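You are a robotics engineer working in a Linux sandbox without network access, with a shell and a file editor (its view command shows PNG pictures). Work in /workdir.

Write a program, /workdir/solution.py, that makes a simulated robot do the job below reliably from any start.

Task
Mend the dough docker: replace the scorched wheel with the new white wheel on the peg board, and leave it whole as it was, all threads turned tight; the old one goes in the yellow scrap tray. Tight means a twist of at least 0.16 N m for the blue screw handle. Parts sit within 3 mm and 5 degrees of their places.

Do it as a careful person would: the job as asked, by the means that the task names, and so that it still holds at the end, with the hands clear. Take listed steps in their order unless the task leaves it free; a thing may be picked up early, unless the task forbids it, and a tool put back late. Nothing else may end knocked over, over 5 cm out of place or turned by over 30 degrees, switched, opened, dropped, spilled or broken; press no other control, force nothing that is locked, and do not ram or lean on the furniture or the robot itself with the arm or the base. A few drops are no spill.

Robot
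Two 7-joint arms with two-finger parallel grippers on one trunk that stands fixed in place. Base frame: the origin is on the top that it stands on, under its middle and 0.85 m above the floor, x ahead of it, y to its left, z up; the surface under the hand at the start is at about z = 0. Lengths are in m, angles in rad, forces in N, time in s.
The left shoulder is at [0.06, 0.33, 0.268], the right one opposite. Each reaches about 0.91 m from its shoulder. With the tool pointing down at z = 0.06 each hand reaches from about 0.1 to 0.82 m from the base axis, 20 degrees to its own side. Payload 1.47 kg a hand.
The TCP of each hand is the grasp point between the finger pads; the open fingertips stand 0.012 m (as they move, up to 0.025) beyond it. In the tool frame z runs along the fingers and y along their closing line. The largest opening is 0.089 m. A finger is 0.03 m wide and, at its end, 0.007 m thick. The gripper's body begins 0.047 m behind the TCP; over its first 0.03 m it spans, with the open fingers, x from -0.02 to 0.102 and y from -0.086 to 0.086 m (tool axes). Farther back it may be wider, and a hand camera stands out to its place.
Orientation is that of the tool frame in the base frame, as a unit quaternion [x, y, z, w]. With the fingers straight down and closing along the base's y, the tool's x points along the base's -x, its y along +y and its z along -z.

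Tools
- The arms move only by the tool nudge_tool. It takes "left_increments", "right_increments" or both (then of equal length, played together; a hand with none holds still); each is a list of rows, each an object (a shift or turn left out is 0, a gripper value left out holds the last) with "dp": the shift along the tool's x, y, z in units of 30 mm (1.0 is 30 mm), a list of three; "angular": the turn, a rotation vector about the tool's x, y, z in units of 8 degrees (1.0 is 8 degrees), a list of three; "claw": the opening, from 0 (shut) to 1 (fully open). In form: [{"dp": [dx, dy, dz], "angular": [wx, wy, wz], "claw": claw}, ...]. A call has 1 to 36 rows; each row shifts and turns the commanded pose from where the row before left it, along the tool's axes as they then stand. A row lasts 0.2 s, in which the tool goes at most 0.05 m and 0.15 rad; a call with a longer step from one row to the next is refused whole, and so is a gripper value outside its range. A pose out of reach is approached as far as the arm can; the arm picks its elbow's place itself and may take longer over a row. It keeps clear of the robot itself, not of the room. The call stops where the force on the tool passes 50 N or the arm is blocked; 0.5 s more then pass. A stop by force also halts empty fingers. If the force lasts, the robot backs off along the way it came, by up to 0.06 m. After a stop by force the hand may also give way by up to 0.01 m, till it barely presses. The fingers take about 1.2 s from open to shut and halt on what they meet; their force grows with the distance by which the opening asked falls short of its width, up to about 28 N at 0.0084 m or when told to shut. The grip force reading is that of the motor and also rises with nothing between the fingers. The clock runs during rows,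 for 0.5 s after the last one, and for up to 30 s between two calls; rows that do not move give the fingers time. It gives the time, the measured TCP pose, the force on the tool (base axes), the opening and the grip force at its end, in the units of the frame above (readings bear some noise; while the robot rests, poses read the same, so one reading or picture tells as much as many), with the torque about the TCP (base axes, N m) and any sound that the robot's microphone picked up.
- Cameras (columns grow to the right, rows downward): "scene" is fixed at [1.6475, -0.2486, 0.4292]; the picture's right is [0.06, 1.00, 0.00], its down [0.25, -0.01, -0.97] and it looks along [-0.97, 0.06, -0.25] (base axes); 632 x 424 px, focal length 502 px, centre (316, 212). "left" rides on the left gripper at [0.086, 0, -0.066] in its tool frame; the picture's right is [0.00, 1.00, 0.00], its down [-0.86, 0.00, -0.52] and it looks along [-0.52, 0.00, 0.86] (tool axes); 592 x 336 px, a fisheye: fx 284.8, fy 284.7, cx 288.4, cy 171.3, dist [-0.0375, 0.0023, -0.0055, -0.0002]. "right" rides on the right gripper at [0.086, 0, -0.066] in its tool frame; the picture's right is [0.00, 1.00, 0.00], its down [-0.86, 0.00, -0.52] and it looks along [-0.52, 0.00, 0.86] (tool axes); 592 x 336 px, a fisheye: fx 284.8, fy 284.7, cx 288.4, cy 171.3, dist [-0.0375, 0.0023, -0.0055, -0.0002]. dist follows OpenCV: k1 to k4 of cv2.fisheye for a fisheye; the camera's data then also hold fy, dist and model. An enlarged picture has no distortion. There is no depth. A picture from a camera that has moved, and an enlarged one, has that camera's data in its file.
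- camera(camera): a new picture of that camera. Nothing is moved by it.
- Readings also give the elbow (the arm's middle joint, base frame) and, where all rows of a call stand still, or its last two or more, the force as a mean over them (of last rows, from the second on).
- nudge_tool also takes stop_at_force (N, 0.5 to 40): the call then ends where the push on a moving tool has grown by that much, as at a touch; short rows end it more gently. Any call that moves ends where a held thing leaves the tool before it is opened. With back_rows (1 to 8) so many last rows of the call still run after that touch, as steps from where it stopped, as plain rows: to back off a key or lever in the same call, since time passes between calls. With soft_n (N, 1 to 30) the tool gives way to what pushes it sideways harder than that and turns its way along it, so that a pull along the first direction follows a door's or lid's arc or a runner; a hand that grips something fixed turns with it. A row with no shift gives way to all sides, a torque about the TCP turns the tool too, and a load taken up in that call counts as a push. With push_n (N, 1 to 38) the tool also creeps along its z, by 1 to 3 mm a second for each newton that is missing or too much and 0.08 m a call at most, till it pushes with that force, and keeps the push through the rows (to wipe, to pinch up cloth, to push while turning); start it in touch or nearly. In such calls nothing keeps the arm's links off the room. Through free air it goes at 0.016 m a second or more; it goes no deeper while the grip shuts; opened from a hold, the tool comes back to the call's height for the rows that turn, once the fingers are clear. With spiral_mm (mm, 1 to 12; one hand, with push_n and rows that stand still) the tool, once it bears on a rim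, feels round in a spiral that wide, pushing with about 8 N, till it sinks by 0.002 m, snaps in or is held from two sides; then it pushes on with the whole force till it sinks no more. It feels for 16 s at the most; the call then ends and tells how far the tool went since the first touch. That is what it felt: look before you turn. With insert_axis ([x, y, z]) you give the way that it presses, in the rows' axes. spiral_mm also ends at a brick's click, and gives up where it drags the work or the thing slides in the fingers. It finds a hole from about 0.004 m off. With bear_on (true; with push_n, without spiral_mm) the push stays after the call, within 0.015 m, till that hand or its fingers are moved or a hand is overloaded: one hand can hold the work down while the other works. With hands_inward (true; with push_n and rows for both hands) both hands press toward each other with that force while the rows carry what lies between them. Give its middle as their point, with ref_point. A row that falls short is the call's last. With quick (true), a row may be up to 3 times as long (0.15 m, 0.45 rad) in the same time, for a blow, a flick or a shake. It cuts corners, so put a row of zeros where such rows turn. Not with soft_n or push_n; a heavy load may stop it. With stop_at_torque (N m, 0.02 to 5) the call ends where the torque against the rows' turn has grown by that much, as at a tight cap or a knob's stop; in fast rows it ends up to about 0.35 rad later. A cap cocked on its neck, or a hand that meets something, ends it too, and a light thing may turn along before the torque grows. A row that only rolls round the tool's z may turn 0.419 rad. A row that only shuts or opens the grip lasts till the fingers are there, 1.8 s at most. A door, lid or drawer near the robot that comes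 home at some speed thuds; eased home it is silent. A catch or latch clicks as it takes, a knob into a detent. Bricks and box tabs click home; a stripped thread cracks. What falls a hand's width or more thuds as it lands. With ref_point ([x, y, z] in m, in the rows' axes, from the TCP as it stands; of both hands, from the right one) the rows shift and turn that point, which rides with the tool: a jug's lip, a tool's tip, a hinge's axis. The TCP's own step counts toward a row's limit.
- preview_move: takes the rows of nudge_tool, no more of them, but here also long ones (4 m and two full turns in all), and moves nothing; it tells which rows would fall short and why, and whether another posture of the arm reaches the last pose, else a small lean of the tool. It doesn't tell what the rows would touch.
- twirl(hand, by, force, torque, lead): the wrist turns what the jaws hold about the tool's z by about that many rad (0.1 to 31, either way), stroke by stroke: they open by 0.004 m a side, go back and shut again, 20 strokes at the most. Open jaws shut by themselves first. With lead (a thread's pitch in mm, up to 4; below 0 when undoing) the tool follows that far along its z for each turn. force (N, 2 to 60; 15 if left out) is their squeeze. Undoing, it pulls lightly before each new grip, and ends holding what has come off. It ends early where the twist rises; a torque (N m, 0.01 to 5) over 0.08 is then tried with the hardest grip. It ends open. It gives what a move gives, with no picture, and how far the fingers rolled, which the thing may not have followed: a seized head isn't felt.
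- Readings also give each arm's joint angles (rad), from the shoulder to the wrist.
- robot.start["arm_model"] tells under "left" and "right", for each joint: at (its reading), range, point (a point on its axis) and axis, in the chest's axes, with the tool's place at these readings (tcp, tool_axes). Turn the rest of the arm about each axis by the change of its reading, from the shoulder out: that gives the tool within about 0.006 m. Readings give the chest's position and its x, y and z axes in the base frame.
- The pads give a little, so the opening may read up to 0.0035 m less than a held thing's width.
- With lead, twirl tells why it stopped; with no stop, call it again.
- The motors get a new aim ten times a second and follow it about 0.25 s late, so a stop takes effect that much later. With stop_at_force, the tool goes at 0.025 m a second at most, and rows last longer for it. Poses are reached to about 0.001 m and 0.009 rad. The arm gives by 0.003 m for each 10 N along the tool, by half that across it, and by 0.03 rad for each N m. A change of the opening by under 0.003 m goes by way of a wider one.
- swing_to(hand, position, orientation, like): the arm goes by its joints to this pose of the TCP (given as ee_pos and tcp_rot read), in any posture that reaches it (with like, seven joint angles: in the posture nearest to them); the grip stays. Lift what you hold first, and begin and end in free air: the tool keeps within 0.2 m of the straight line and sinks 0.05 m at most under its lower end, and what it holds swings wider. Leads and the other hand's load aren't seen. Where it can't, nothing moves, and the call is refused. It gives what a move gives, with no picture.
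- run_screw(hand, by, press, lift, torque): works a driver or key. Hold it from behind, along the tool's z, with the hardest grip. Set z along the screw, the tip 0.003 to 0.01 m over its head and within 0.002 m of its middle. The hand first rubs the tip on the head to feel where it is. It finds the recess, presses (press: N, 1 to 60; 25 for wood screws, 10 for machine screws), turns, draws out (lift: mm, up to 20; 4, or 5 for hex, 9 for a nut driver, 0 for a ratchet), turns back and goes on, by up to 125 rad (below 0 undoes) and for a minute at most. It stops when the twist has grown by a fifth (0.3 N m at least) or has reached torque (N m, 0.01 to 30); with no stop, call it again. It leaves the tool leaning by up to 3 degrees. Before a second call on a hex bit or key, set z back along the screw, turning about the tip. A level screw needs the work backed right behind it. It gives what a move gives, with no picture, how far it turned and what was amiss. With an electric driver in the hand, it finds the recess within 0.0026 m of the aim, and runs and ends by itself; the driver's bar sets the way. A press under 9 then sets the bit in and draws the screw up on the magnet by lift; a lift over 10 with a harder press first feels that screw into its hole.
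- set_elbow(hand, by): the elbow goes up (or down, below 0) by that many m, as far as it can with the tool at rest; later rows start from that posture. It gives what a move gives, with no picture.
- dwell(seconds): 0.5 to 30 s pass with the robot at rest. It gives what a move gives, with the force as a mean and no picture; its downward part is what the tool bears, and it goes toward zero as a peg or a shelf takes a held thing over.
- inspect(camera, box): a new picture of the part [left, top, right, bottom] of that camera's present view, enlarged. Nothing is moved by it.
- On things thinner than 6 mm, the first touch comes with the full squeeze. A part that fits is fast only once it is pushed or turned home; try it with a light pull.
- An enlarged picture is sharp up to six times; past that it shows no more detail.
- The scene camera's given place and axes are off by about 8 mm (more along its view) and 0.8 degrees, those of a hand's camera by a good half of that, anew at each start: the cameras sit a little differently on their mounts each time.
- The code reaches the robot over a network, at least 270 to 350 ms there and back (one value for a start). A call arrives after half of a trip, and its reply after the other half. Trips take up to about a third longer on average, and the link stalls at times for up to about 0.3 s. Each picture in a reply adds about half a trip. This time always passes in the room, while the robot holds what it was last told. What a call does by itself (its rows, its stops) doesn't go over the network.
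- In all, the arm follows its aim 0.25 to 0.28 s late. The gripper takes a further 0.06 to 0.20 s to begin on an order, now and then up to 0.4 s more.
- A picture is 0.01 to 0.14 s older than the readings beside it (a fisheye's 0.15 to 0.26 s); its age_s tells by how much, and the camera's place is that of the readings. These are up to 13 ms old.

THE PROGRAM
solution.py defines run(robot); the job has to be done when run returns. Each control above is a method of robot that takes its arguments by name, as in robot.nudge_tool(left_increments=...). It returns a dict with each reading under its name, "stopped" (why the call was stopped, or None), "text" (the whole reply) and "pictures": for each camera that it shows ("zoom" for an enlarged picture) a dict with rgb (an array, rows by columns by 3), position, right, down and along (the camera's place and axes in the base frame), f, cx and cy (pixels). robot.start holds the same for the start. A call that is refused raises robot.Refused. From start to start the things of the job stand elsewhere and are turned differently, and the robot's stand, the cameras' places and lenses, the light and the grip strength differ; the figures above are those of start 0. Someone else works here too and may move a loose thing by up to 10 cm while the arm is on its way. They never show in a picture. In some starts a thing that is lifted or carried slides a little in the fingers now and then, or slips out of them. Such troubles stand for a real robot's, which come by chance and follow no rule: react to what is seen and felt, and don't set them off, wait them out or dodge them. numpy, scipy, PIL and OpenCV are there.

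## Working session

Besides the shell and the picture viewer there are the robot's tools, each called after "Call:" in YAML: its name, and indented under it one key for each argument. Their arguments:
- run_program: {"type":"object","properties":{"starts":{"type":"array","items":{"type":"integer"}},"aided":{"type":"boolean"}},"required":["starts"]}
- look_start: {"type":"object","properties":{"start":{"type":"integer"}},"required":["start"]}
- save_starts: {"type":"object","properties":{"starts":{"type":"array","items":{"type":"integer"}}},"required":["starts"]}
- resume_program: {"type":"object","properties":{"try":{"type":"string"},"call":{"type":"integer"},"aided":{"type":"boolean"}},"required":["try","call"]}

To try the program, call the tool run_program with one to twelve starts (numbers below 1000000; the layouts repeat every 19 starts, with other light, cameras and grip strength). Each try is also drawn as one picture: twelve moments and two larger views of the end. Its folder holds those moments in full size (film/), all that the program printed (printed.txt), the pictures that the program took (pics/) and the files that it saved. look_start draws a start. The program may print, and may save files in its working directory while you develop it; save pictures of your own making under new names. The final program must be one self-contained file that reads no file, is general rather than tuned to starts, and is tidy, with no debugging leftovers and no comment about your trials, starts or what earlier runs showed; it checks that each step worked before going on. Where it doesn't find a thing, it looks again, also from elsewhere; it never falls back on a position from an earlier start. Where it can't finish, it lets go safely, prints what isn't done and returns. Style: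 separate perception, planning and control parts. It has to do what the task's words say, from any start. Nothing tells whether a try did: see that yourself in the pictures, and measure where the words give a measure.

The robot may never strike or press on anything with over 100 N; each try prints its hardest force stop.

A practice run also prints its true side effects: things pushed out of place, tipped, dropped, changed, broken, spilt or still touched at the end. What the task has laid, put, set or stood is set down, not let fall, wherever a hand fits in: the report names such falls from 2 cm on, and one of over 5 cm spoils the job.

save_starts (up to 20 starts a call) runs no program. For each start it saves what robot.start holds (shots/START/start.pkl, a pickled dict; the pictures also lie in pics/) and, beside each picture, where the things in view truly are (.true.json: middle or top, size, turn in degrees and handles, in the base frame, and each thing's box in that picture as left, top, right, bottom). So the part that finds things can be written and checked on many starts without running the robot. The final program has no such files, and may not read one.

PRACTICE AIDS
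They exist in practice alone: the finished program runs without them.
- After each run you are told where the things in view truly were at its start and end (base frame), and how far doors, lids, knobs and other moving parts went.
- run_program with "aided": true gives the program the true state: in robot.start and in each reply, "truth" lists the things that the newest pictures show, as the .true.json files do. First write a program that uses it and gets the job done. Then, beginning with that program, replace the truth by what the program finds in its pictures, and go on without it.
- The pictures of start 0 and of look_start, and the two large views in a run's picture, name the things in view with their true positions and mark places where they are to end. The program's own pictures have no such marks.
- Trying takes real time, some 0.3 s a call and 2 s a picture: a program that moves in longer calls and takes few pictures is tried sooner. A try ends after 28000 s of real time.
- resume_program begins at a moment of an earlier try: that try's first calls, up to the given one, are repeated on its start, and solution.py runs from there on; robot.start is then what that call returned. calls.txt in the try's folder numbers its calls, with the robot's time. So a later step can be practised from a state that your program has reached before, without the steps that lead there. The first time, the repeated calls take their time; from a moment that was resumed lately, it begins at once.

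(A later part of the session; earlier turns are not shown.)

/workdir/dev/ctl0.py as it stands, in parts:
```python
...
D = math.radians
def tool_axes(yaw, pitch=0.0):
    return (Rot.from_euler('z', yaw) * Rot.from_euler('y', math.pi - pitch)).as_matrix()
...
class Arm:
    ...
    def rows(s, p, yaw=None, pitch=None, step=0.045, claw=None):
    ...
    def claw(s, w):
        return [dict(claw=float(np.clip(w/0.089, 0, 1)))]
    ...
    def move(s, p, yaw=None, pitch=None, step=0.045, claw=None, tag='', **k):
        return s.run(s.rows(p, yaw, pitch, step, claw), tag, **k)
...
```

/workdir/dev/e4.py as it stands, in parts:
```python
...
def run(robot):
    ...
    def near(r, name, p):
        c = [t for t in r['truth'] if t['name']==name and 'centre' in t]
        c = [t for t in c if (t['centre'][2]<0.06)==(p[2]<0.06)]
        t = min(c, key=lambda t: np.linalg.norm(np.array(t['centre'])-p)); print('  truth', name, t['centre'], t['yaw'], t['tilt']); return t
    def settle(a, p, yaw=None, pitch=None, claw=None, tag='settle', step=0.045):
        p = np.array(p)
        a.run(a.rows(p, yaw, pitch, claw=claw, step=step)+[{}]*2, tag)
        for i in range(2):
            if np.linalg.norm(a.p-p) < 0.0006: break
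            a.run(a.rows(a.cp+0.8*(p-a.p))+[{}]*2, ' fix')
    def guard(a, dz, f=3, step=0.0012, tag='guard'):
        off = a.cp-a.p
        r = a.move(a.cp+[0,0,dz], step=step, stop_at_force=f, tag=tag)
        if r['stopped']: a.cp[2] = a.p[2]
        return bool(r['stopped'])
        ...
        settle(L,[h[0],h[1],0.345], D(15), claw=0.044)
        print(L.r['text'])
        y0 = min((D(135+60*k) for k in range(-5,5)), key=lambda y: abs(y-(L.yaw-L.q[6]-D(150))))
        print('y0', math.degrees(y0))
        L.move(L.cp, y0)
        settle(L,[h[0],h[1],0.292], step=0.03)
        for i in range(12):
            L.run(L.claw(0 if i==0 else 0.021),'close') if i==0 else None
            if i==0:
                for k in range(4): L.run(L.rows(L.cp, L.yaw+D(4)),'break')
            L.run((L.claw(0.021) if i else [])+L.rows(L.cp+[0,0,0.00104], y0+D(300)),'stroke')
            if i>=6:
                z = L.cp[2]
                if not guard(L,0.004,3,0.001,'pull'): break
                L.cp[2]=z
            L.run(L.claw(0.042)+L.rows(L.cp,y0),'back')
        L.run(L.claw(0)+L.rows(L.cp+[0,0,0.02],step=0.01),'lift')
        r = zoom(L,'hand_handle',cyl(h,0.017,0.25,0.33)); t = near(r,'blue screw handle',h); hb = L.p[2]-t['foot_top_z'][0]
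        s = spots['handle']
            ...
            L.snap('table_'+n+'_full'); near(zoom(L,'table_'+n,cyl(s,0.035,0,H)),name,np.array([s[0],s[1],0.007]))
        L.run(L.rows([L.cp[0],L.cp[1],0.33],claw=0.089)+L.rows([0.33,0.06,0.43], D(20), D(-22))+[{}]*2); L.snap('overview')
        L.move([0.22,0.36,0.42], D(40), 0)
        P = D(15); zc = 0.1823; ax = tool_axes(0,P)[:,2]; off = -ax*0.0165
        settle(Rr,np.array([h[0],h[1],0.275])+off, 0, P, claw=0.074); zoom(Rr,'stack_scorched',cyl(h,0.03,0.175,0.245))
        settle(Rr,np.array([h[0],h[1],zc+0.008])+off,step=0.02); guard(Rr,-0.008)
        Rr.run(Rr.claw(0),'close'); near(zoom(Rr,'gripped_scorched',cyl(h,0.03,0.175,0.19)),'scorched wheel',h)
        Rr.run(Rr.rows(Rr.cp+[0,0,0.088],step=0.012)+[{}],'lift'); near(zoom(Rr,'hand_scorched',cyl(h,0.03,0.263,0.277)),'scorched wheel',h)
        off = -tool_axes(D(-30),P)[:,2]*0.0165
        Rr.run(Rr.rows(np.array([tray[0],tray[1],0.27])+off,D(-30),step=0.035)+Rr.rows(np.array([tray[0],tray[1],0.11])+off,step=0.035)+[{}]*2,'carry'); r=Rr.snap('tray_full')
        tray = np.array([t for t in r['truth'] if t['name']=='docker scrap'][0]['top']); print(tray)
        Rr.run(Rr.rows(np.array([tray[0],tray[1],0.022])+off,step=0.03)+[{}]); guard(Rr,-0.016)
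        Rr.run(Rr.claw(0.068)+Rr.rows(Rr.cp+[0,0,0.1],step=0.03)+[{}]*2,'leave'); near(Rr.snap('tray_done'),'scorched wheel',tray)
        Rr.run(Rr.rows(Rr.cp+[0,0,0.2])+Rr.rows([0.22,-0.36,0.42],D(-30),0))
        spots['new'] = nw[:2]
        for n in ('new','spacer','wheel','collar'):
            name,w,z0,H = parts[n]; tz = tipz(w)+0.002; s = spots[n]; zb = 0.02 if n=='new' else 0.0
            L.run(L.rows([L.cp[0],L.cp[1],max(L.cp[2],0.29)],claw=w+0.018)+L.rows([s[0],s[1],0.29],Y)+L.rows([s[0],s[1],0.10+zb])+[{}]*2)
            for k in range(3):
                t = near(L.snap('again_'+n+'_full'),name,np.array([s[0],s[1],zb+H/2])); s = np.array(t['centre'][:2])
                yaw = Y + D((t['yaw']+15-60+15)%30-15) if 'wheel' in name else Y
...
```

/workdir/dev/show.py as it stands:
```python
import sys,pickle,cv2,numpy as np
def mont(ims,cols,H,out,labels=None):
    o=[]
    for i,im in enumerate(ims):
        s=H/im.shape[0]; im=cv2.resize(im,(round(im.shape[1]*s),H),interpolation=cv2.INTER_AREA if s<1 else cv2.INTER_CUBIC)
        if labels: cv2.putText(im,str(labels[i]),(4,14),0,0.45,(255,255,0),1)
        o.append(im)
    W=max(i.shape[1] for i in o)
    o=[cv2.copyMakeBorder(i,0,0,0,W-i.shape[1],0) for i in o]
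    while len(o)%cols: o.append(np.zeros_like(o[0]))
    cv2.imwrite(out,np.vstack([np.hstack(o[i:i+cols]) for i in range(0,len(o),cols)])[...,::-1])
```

```bash
cd /workdir; sed -e 's/nudge_tool real//; s/ q [-0-9. ]*/ /; s/the force on the tool changed.*//; s/  */ /g' runs/007_start6/log.txt | grep -v -E '^(left_|right_|chest|clock)' | cut -c1-200 | awk 'NR<=16 || NR>=24' | grep -v -E ' fix ' | head -100
python3 - <<'E'
import sys; sys.path.insert(0,'dev')
from show import *
logs={s:pickle.load(open(f'runs/007_start{s}/log.pkl','rb')) for s in (6,10)}
L=logs[10]
mont([e['pic']['rgb'] for e in L if e['pic']['rgb'].shape[0]>336 or 'scorched' in e['tag'] or 'hand_' in e['tag']],6,300,'tmp/a.png',[e['tag'] for e in L if e['pic']['rgb'].shape[0]>336 or 'scorched' in e['tag'] or 'hand_' in e['tag']])
mont([e['pic']['rgb'] for e in L if 'full' in e['tag'] or e['tag'] in('overview','tray_done')],3,336,'tmp/b.png')
E
```

```text
{'collar': array([ 0.36, -0.12]), 'wheel': array([0.38, 0.11]), 'spacer': array([0.29, 0.11]), 'handle': array([ 0.24, -0.11])}
[1 2.5 sim 2.5 tot 3] right [ 0.2207 -0.3604 0.4175] err [ 0.7 -0.4 -2.5] [ 0.2 -0.2 -0. ] f [ 0. -0.2 1.1] tq [-0.01, -0.01, -0.01] w 0.0889 0.1 
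[2 2.2 sim 2.1 tot 5] settle left [ 0.469 -0.0151 0.3447] err [ 2.3 -1. -0.3] [ 0.1 -0.1 -0.2] f [0.6 0.3 0.2] tq [-0.02, 0.03, 0.01] w 0.0441 0.0 
left joints allow a turn about the tool's z of: [0.873, -5.236]
y0 14.999999999999998
[5 1.1 sim 1.0 tot 9] left [ 0.4667 -0.0144 0.3455] err [ 1.7 -0.5 -0.2] [ 0.1 -0.1 -0.2] f [-0.4 -0.3 0.2] tq [0.0, -0.01, 0.01] w 0.0441 0.0 
[6 1.7 sim 1.7 tot 11] settle left [ 0.4682 -0.0141 0.2909] err [ 1.5 0. -1.1] [ 0.1 -0.1 -0.2] f [-0.2 -0.5 -0.1] tq [-0.02, 0.01, -0.01] w 0.0441 0.2 
[8 8.4 sim 1.8 tot 21] close left [ 0.467 -0.014 0.2921] err [ 1.5 0.2 -0.8] [ 0.1 -0.1 -0.2] f [-0.3 0.7 0.5] tq [-0.01, 0.0, 0.0] w 0.026 28.3 
[9 17.8 sim 1.8 tot 39] break left [ 0.467 -0.014 0.2921] err [ 1.5 0.2 -0.8] [ 0.1 -0.1 -0.5] f [ 1.3 0.2 -1.9] tq [-0.04, -0.06, -0.25] w 0.026 27.5 
[10 15.5 sim 1.1 tot 54] break left [ 0.467 -0.014 0.2921] err [ 1.5 0.2 -0.8] [ 0.1 -0.1 -0.3] f [-0.3 0.1 -1.4] tq [-0.05, -0.04, -0.31] w 0.026 28.5 
[11 14.4 sim 1.0 tot 69] break left [ 0.4666 -0.0138 0.2921] err [ 1.1 0.4 -0.8] [ 0. -0.1 -0.4] f [ 2.3 0.3 -3.3] tq [0.0, -0.01, -0.28] w 0.026 27.1 
[12 15.2 sim 1.1 tot 84] break left [ 0.4664 -0.0137 0.2923] err [ 0.9 0.5 -0.6] [ 0.1 -0.2 -0.5] f [ 2.9 -0.8 -2.5] tq [0.05, 0.02, -0.24] w 0.026 28.2 
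[13 53.6 sim 3.4 tot 137] stroke left [ 0.4666 -0.0135 0.2953] err [1.1 0.7 1.4] [-0.2 -0.2 0.1] f [ 0.8 -0.3 -4.5] tq [-0.01, -0.15, -0.01] w 0.026 27.8 
[21 55.4 sim 4.4 tot 422] stroke left [ 0.4656 -0.0143 0.2996] err [ 0.1 -0.1 1.5] [ 0.1 -0. 0.1] f [0.1 1.1 0.5] tq [0.02, -0.03, -0.02] w 0.0258 16.2 
[22 16.4 sim 4.2 tot 439] back left [ 0.4658 -0.0136 0.2988] err [0.3 0.6 0.7] [-0.1 -0. -0.1] f [ 0.5 -1.2 0.4] tq [0.01, -0.01, 0.02] w 0.0425 0.1 
[23 51.1 sim 4.3 tot 490] stroke left [ 0.4657 -0.0134 0.3 ] err [0.2 0.8 0.9] [-0.2 -0.2 -0. ] f [ 0.5 -0.4 -3.1] tq [-0.01, -0.01, -0.03] w 0.0261 15.8 
[24 14.7 sim 4.0 tot 505] back left [ 0.4642 -0.0136 0.3006] err [-1.3 0.6 1.5] [-0.2 -0.1 -0.1] f [0.4 0.6 0. ] tq [-0.01, -0.01, 0.02] w 0.0417 0.0 
[25 51.7 sim 4.0 tot 556] stroke left [ 0.4658 -0.0139 0.3024] err [0.3 0.3 2.2] [ 0.1 -0.1 -0. ] f [-0.4 0.2 0.4] tq [-0.03, 0.0, -0.01] w 0.026 15.9 
[26 23.7 sim 1.7 tot 580] pull left [ 0.4657 -0.0142 0.3024] err [ 0.2 -0. -1.8] [ 0. -0.3 -0.2] f [ 0.5 0.2 -0.2] tq [-0.03, 0.03, -0.03] w 0.026 16.1 stopped in row 4 (left hand): 
[27 16.3 sim 4.2 tot 596] back left [ 0.4661 -0.0144 0.3028] err [ 0.6 -0.2 2.6] [-0.1 0.2 0.1] f [ 0.3 0.3 -0.1] tq [0.01, 0.02, 0.01] w 0.0424 0.1 
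[28 54.6 sim 4.2 tot 651] stroke left [ 0.4648 -0.0141 0.3036] err [-0.7 0.1 2.4] [ 0.3 0. -0. ] f [-0.1 -0.8 0.4] tq [0.0, -0.02, 0.01] w 0.0259 15.8 
[29 21.8 sim 1.9 tot 673] pull left [ 0.4648 -0.0141 0.3071] err [-0.7 0.1 1.9] [ 0.1 -0. -0.1] f [ 0.5 -0.6 0. ] tq [-0.01, -0.03, 0.0] w 0.0259 16.2 
[30 9.7 sim 1.6 tot 682] lift left [ 0.466 -0.0128 0.3279] err [0.5 1.4 2.7] [ 0.1 0.1 -0.1] f [ 0.1 0.7 -0.5] tq [-0.02, 0.05, 0.01] w 0.0259 27.2 
 truth blue screw handle [0.466, -0.013, 0.3] 15.0 0
[32 13.7 sim 6.9 tot 699] carry left [ 0.2424 -0.1117 0.0764] err [ 2.4 -1.7 3.5] [ 0.1 -0.1 0.3] f [-0.2 0.2 -0.2] tq [0.0, 0.01, 0.0] w 0.0259 27.3 
[33 6.4 sim 3.0 tot 705] guard left [ 0.2399 -0.1101 0.0654] err [-0.1 -0.1 6.5] [ 0.1 -0.1 -0.1] f [0.8 0.7 0.7] tq [0.0, 0.02, 0.0] w 0.0259 26.6 stopped in row 11 (left hand): 
[34 3.3 sim 2.0 tot 708] leave left [ 0.2374 -0.1109 0.1478] err [-2.6 -0.9 -2.2] [-0.1 -0.2 -0.1] f [-0.8 0. -0.5] tq [-0.03, -0.04, 0.01] w 0.045 0.1 
[35 1.8 sim 1.2 tot 710] left [ 0.2377 -0.1113 0.1482] err [-2.3 -1.3 -1.8] [ 0.1 -0.1 -0.1] f [ 0.8 -0.6 0.9] tq [0.02, 0.0, 0.03] w 0.045 0.1 
[38 3.2 sim 2.6 tot 718] left [ 0.2408 -0.1119 0.2912] err [ 0.8 -1.9 1.2] [-0.1 -0.2 0. ] f [-0.8 -0.7 0.4] tq [-0.01, -0.03, 0.01] w 0.0518 0.0 
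[39 3.1 sim 2.5 tot 721] settle left [ 0.4668 -0.0137 0.2894] err [ 0.1 0.4 -0.6] [ 0.1 -0.1 -0.1] f [ 0.7 -0.1 0.4] tq [-0.01, 0.01, -0.01] w 0.0518 0.1 
[43 2.8 sim 2.4 tot 731] settle left [ 0.4658 -0.0126 0.242 ] err [-0.9 1.5 0.6] [ 0.1 -0.1 -0.1] f [1.2 0. 0.2] tq [0.01, 0.01, 0.01] w 0.0518 0.0 
[45 7.5 sim 1.7 tot 741] close left [ 0.4668 -0.0136 0.2414] err [-0.6 1.8 0.5] [ 0.1 -0.1 -0.1] f [0.6 0.1 0.7] tq [0.0, -0.01, -0.03] w 0.0333 27.6 
 truth steel collar [0.467, -0.014, 0.221] 137.0 0
[47 11.5 sim 2.3 tot 759] lift left [ 0.4665 -0.0144 0.2869] err [-0.9 1. 0.5] [ 0.1 -0.1 -0.1] f [ 0. 0.7 -0.1] tq [0.0, 0.03, -0.01] w 0.0333 27.4 
 truth steel collar [0.466, -0.015, 0.267] 137.0 0
[49 9.0 sim 4.2 tot 770] carry left [ 0.3593 -0.12 0.0348] err [-0.7 -0. 0.4] [ 0. -0.3 0. ] f [ 0.3 0. -0.8] tq [0.02, 0.01, 0.02] w 0.0333 28.1 
[50 6.4 sim 2.8 tot 776] guard left [ 0.3602 -0.1207 0.0261] err [ 0.2 -0.7 5.7] [ 0.1 -0.1 -0.1] f [0.6 0.4 0.5] tq [0.02, 0.01, 0.0] w 0.0333 28.3 stopped in row 10 (left hand): 
[51 3.8 sim 2.4 tot 780] leave left [ 0.3592 -0.1187 0.1001] err [-0.8 1.3 0.1] [ 0.1 -0.1 -0.1] f [-0.5 0.5 -0.3] tq [-0.02, 0.0, -0.01] w 0.0525 0.1 
 truth steel collar [0.36, -0.121, 0.006] 137.0 0
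[54 3.0 sim 2.9 tot 788] left [ 0.3606 -0.119 0.2914] err [0.6 1. 1.4] [ 0. -0.3 0. ] f [ 0.3 0.1 -0.8] tq [0.0, 0.0, 0.02] w 0.0725 0.1 
[55 3.5 sim 2.0 tot 792] settle left [ 0.4697 -0.0143 0.29 ] err [ 3. -0.2 0. ] [ 0.1 -0.1 -0.1] f [ 0.4 -0.3 -0.2] tq [-0.01, 0.02, 0.0] w 0.0725 0.0 
[59 3.2 sim 2.5 tot 802] settle left [ 0.467 -0.015 0.2271] err [ 0.3 -0.9 2. ] [ 0.1 -0.1 -0.1] f [ 0.5 -0.2 -1.3] tq [0.02, 0.0, -0.01] w 0.0725 0.0 
[62 9.8 sim 2.2 tot 816] close left [ 0.4663 -0.0139 0.2244] err [-0.6 -0.2 0.9] [ 0.1 -0.1 -0.1] f [-0.1 -0.1 0.1] tq [0.02, 0.02, 0.05] w 0.0545 27.3 
 truth white wheel [0.466, -0.014, 0.208] 137.0 0
[64 13.4 sim 2.7 tot 834] lift left [ 0.4664 -0.0147 0.2825] err [-0.5 -1. -1.4] [ 0.1 -0.1 -0.1] f [-0.1 -0.2 0. ] tq [0.03, 0.0, 0.0] w 0.0545 27.1 
 truth white wheel [0.467, -0.015, 0.266] 137.0 0
[66 7.4 sim 4.1 tot 844] carry left [0.3803 0.1079 0.034 ] err [ 0.3 -2.1 2.1] [-0.1 -0.1 -0.3] f [-0.3 -0.3 -0.2] tq [0.01, 0.01, -0.01] w 0.0545 27.2 
[67 5.2 sim 2.6 tot 849] guard left [0.3797 0.1096 0.0231] err [-0.3 -0.4 5.2] [-0.1 -0.1 -0.2] f [-0.8 0.3 -0.5] tq [-0.03, -0.03, 0.02] w 0.0545 27.2 stopped in row 9 (left hand): 
[68 3.6 sim 2.5 tot 853] leave left [0.3783 0.1084 0.1007] err [-1.7 -1.6 0.7] [-0.1 -0.1 -0.2] f [ 0.1 -0.4 0.1] tq [-0.03, -0.03, 0.03] w 0.0726 0.1 
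 truth white wheel [0.38, 0.11, 0.007] 137.0 0
[71 3.0 sim 2.7 tot 861] left [0.3798 0.1089 0.2926] err [-0.2 -1.1 2.6] [-0.1 -0.2 -0.2] f [ 0.3 -0.7 -0.6] tq [0.01, -0.03, 0.02] w 0.0443 0.1 
[72 2.8 sim 2.1 tot 864] settle left [ 0.4652 -0.0145 0.2918] err [-1.5 -0.4 1.8] [0.2 0.1 0.3] f [ 0.1 -0.1 0.1] tq [0.03, -0.01, -0.01] w 0.0443 0.1 
[76 3.5 sim 2.5 tot 873] settle left [ 0.4656 -0.0151 0.2167] err [-1.1 -1. 0.7] [0.2 0.1 0.3] f [ 0.1 -0.6 0.5] tq [0.01, -0.01, 0.0] w 0.0443 0.0 
[79 6.4 sim 1.8 tot 884] close left [ 0.4673 -0.0139 0.2155] err [ 0.2 -0.4 -0.4] [0.2 0.1 0.3] f [-0.9 0.6 0.9] tq [0.01, 0.01, -0.01] w 0.0252 27.7 
 truth red spacer [0.467, -0.014, 0.196] 137.0 0
[81 8.6 sim 2.7 tot 896] lift left [ 0.4678 -0.0142 0.2869] err [ 0.7 -0.7 0.1] [0.2 0.1 0.3] f [-1.2 -1.4 -0.8] tq [0.0, -0.01, 0.01] w 0.0252 27.7 
 truth red spacer [0.467, -0.015, 0.267] 137.0 0
[83 7.9 sim 4.6 tot 906] carry left [0.2906 0.1112 0.0334] err [ 0.6 1.2 -1.4] [-0.1 -0.1 0.1] f [-0.5 0.1 -0.6] tq [0.0, 0.01, 0.01] w 0.0252 27.6 
[84 4.5 sim 2.7 tot 911] guard left [0.2901 0.1087 0.026 ] err [ 0.1 -1.3 5.2] [-0.1 -0.1 0.1] f [-0.9 0.3 0.9] tq [0.01, 0.03, 0.0] w 0.0252 28.3 stopped in row 9 (left hand): 
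[85 2.7 sim 2.6 tot 913] leave left [0.2911 0.1098 0.1019] err [ 1.1 -0.2 1.9] [-0.1 -0.1 0.3] f [ 0.2 0.4 -0.3] tq [0.01, -0.03, -0.02] w 0.0444 0.1 
 truth red spacer [0.29, 0.109, 0.006] 137.0 0
[88 3.9 sim 4.6 tot 921] left [0.3294 0.06 0.4305] err [-0.6 0. 0.5] [-0.1 0.1 0.1] f [-0.4 0.4 0. ] tq [0.03, -0.04, -0.01] w 0.0888 0.0 
[90 2.6 sim 3.1 tot 926] left [0.2188 0.3604 0.4206] err [-1.2 0.4 0.6] [-0.2 0.2 0.1] f [ 0.1 -0.3 -0.3] tq [-0.01, 0.01, 0.02] w 0.0888 0.1 
[91 3.4 sim 4.0 tot 929] settle right [ 0.4627 -0.0137 0.2872] err [ 0.3 0.4 -3.7] [ 0.1 -0.2 -0.1] f [-0.5 0.2 -0.9] tq [0.0, -0.04, 0.02] w 0.074 0.1 
[94 2.8 sim 2.7 tot 936] settle right [ 0.4638 -0.0121 0.206 ] err [ 1.4 2. -0.2] [ 0. -0.2 -0.1] f [ 0. -1.1 -0.1] tq [0.01, 0.02, -0.01] w 0.074 0.0 
[96 2.5 sim 2.2 tot 941] guard right [ 0.4624 -0.0152 0.1986] err [1.1 0.6 0.2] [ 0. -0.2 -0.1] f [-0.6 -0.1 -0.6] tq [0.0, 0.02, 0.0] w 0.074 0.0 
[97 8.5 sim 2.2 tot 949] close right [ 0.4622 -0.0152 0.1985] err [0.9 0.6 0.1] [ 0.1 -0.2 -0.1] f [-0.3 -0.1 0.2] tq [-0.02, 0.01, -0.01] w 0.0541 27.3 
 truth scorched wheel [0.467, -0.015, 0.183] 137.0 0
[99 10.9 sim 3.1 tot 963] lift right [ 0.4609 -0.0159 0.2874] err [-0.4 -0.1 1. ] [ 0.1 -0.2 -0.1] f [-0.1 -0.2 -0.1] tq [0.02, 0.01, -0.03] w 0.0541 27.3 
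 truth scorched wheel [0.466, -0.016, 0.271] 137.0 0
[101 6.3 sim 3.9 tot 972] carry right [ 0.5962 -0.1607 0.1207] err [-1.1 0.2 -5.2] [ 0.1 -0.4 0.3] f [0.3 0.5 0. ] tq [0.02, -0.01, 0.02] w 0.0541 27.3 
[ 0.601 -0.163 0.004]
[103 3.0 sim 2.1 tot 978] right [ 0.5986 -0.1595 0.0345] err [ 1.3 1.4 -3.4] [ 0.1 -0.4 0.3] f [-0.4 0.3 0.1] tq [0.01, 0.02, -0.01] w 0.0541 27.3 
[104 4.3 sim 2.4 tot 982] guard right [ 0.5982 -0.1594 0.0296] err [0.9 1.5 7.7] [ 0.2 -0.3 -0.1] f [-0.5 0. 0.8] tq [-0.02, 0.0, 0.0] w 0.0541 27.2 stopped in row 8 (right hand): 
[105 5.7 sim 2.7 tot 988] leave right [ 0.5983 -0.1609 0.1287] err [ 1. -0. -0.9] [ 0.2 -0.3 -0.1] f [ 0.5 -0.3 -1. ] tq [0.01, -0.03, 0.02] w 0.0668 0.1 
```

View /workdir/tmp/a.png

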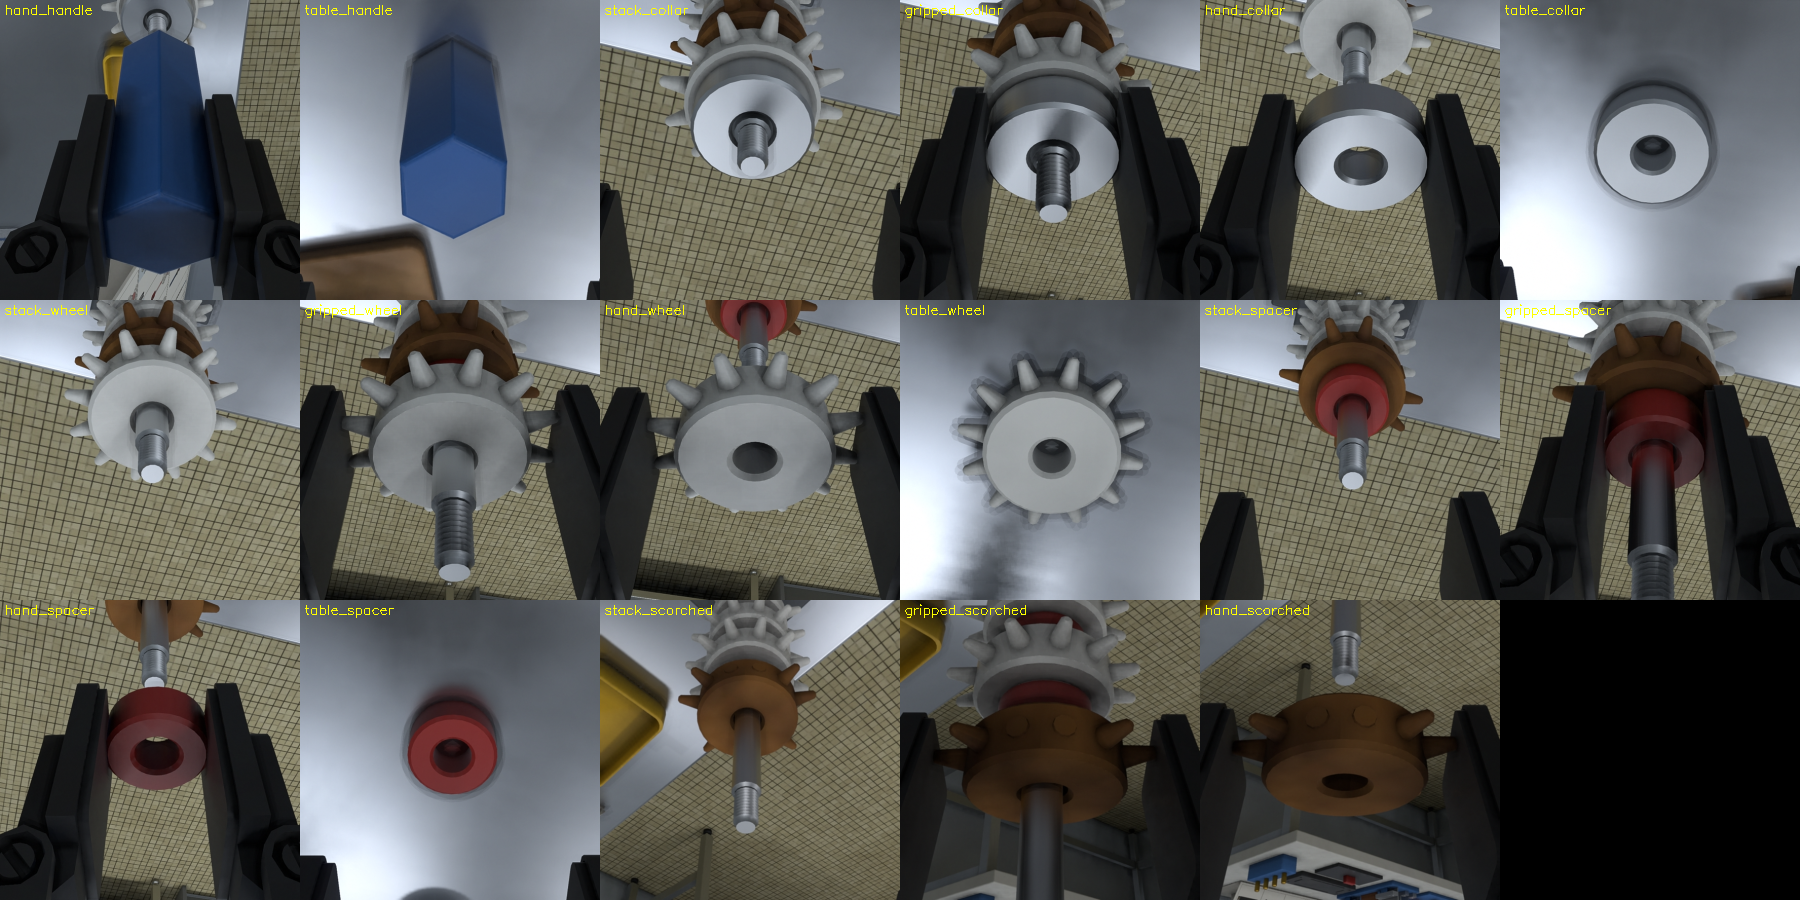

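View /workdir/tmp/b.png

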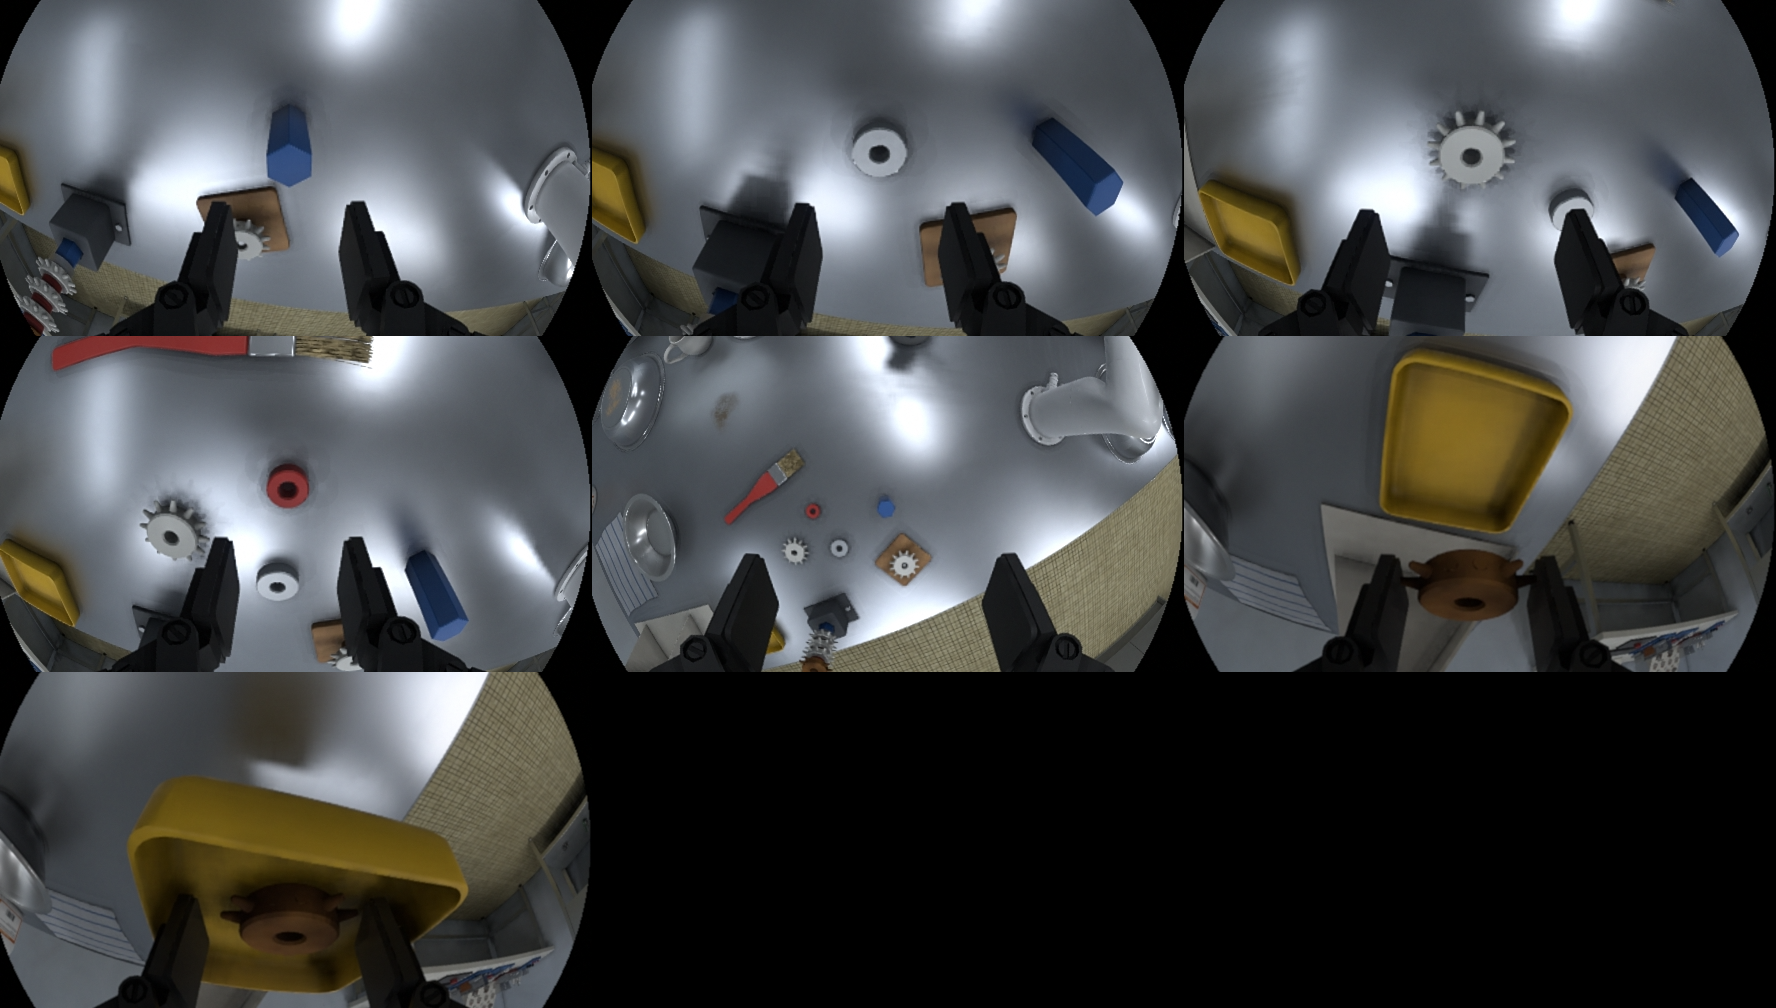

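```bash
cd /workdir; python3 - <<'E'
s=open('dev/e4.py').read()
s=s.replace("off = -tool_axes(D(-30),P)[:,2]*0.0165","off = -tool_axes(D(-45),P)[:,2]*0.0165").replace("+off,D(-30),step=0.035)","+off,D(-45),step=0.035)")
s=s.replace("Rr.run(Rr.rows(np.array([tray[0],tray[1],0.022])+off,step=0.03)+[{}]); guard(Rr,-0.016)","settle(Rr,np.array([tray[0],tray[1],0.045])+off,step=0.03); Rr.move(Rr.cp+[0,0,-0.023],step=0.012); guard(Rr,-0.016)")
s=s.replace("Rr.run(Rr.claw(0.068)+Rr.rows(Rr.cp+[0,0,0.1],step=0.03)","Rr.run(Rr.claw(0.061)+Rr.rows(Rr.cp+[0,0,0.024],step=0.012)+Rr.rows(Rr.cp+[0,0,0.08],step=0.03)")
s=s.replace("""        c = [t for t in c if (t['centre'][2]<0.06)==(p[2]<0.06)]
""","""        c = [t for t in c if (t['centre'][2]<0.06)==(p[2]<0.06)] or c
        if not c: print('  truth lacks', name); return dict(centre=list(p),yaw=0,foot_top_z=[p[2]-0.037,0])
""")
s=s.replace("""            if i==0:
                for k in range(4): L.run(L.rows(L.cp, L.yaw+D(4)),'break')
""","")
open('dev/e4.py','w').write(s)
E
cat dev/ctl0.py dev/e4.py > solution.py; python3 -c "import ast;ast.parse(open('solution.py').read())"
```

```text
(no output)
```

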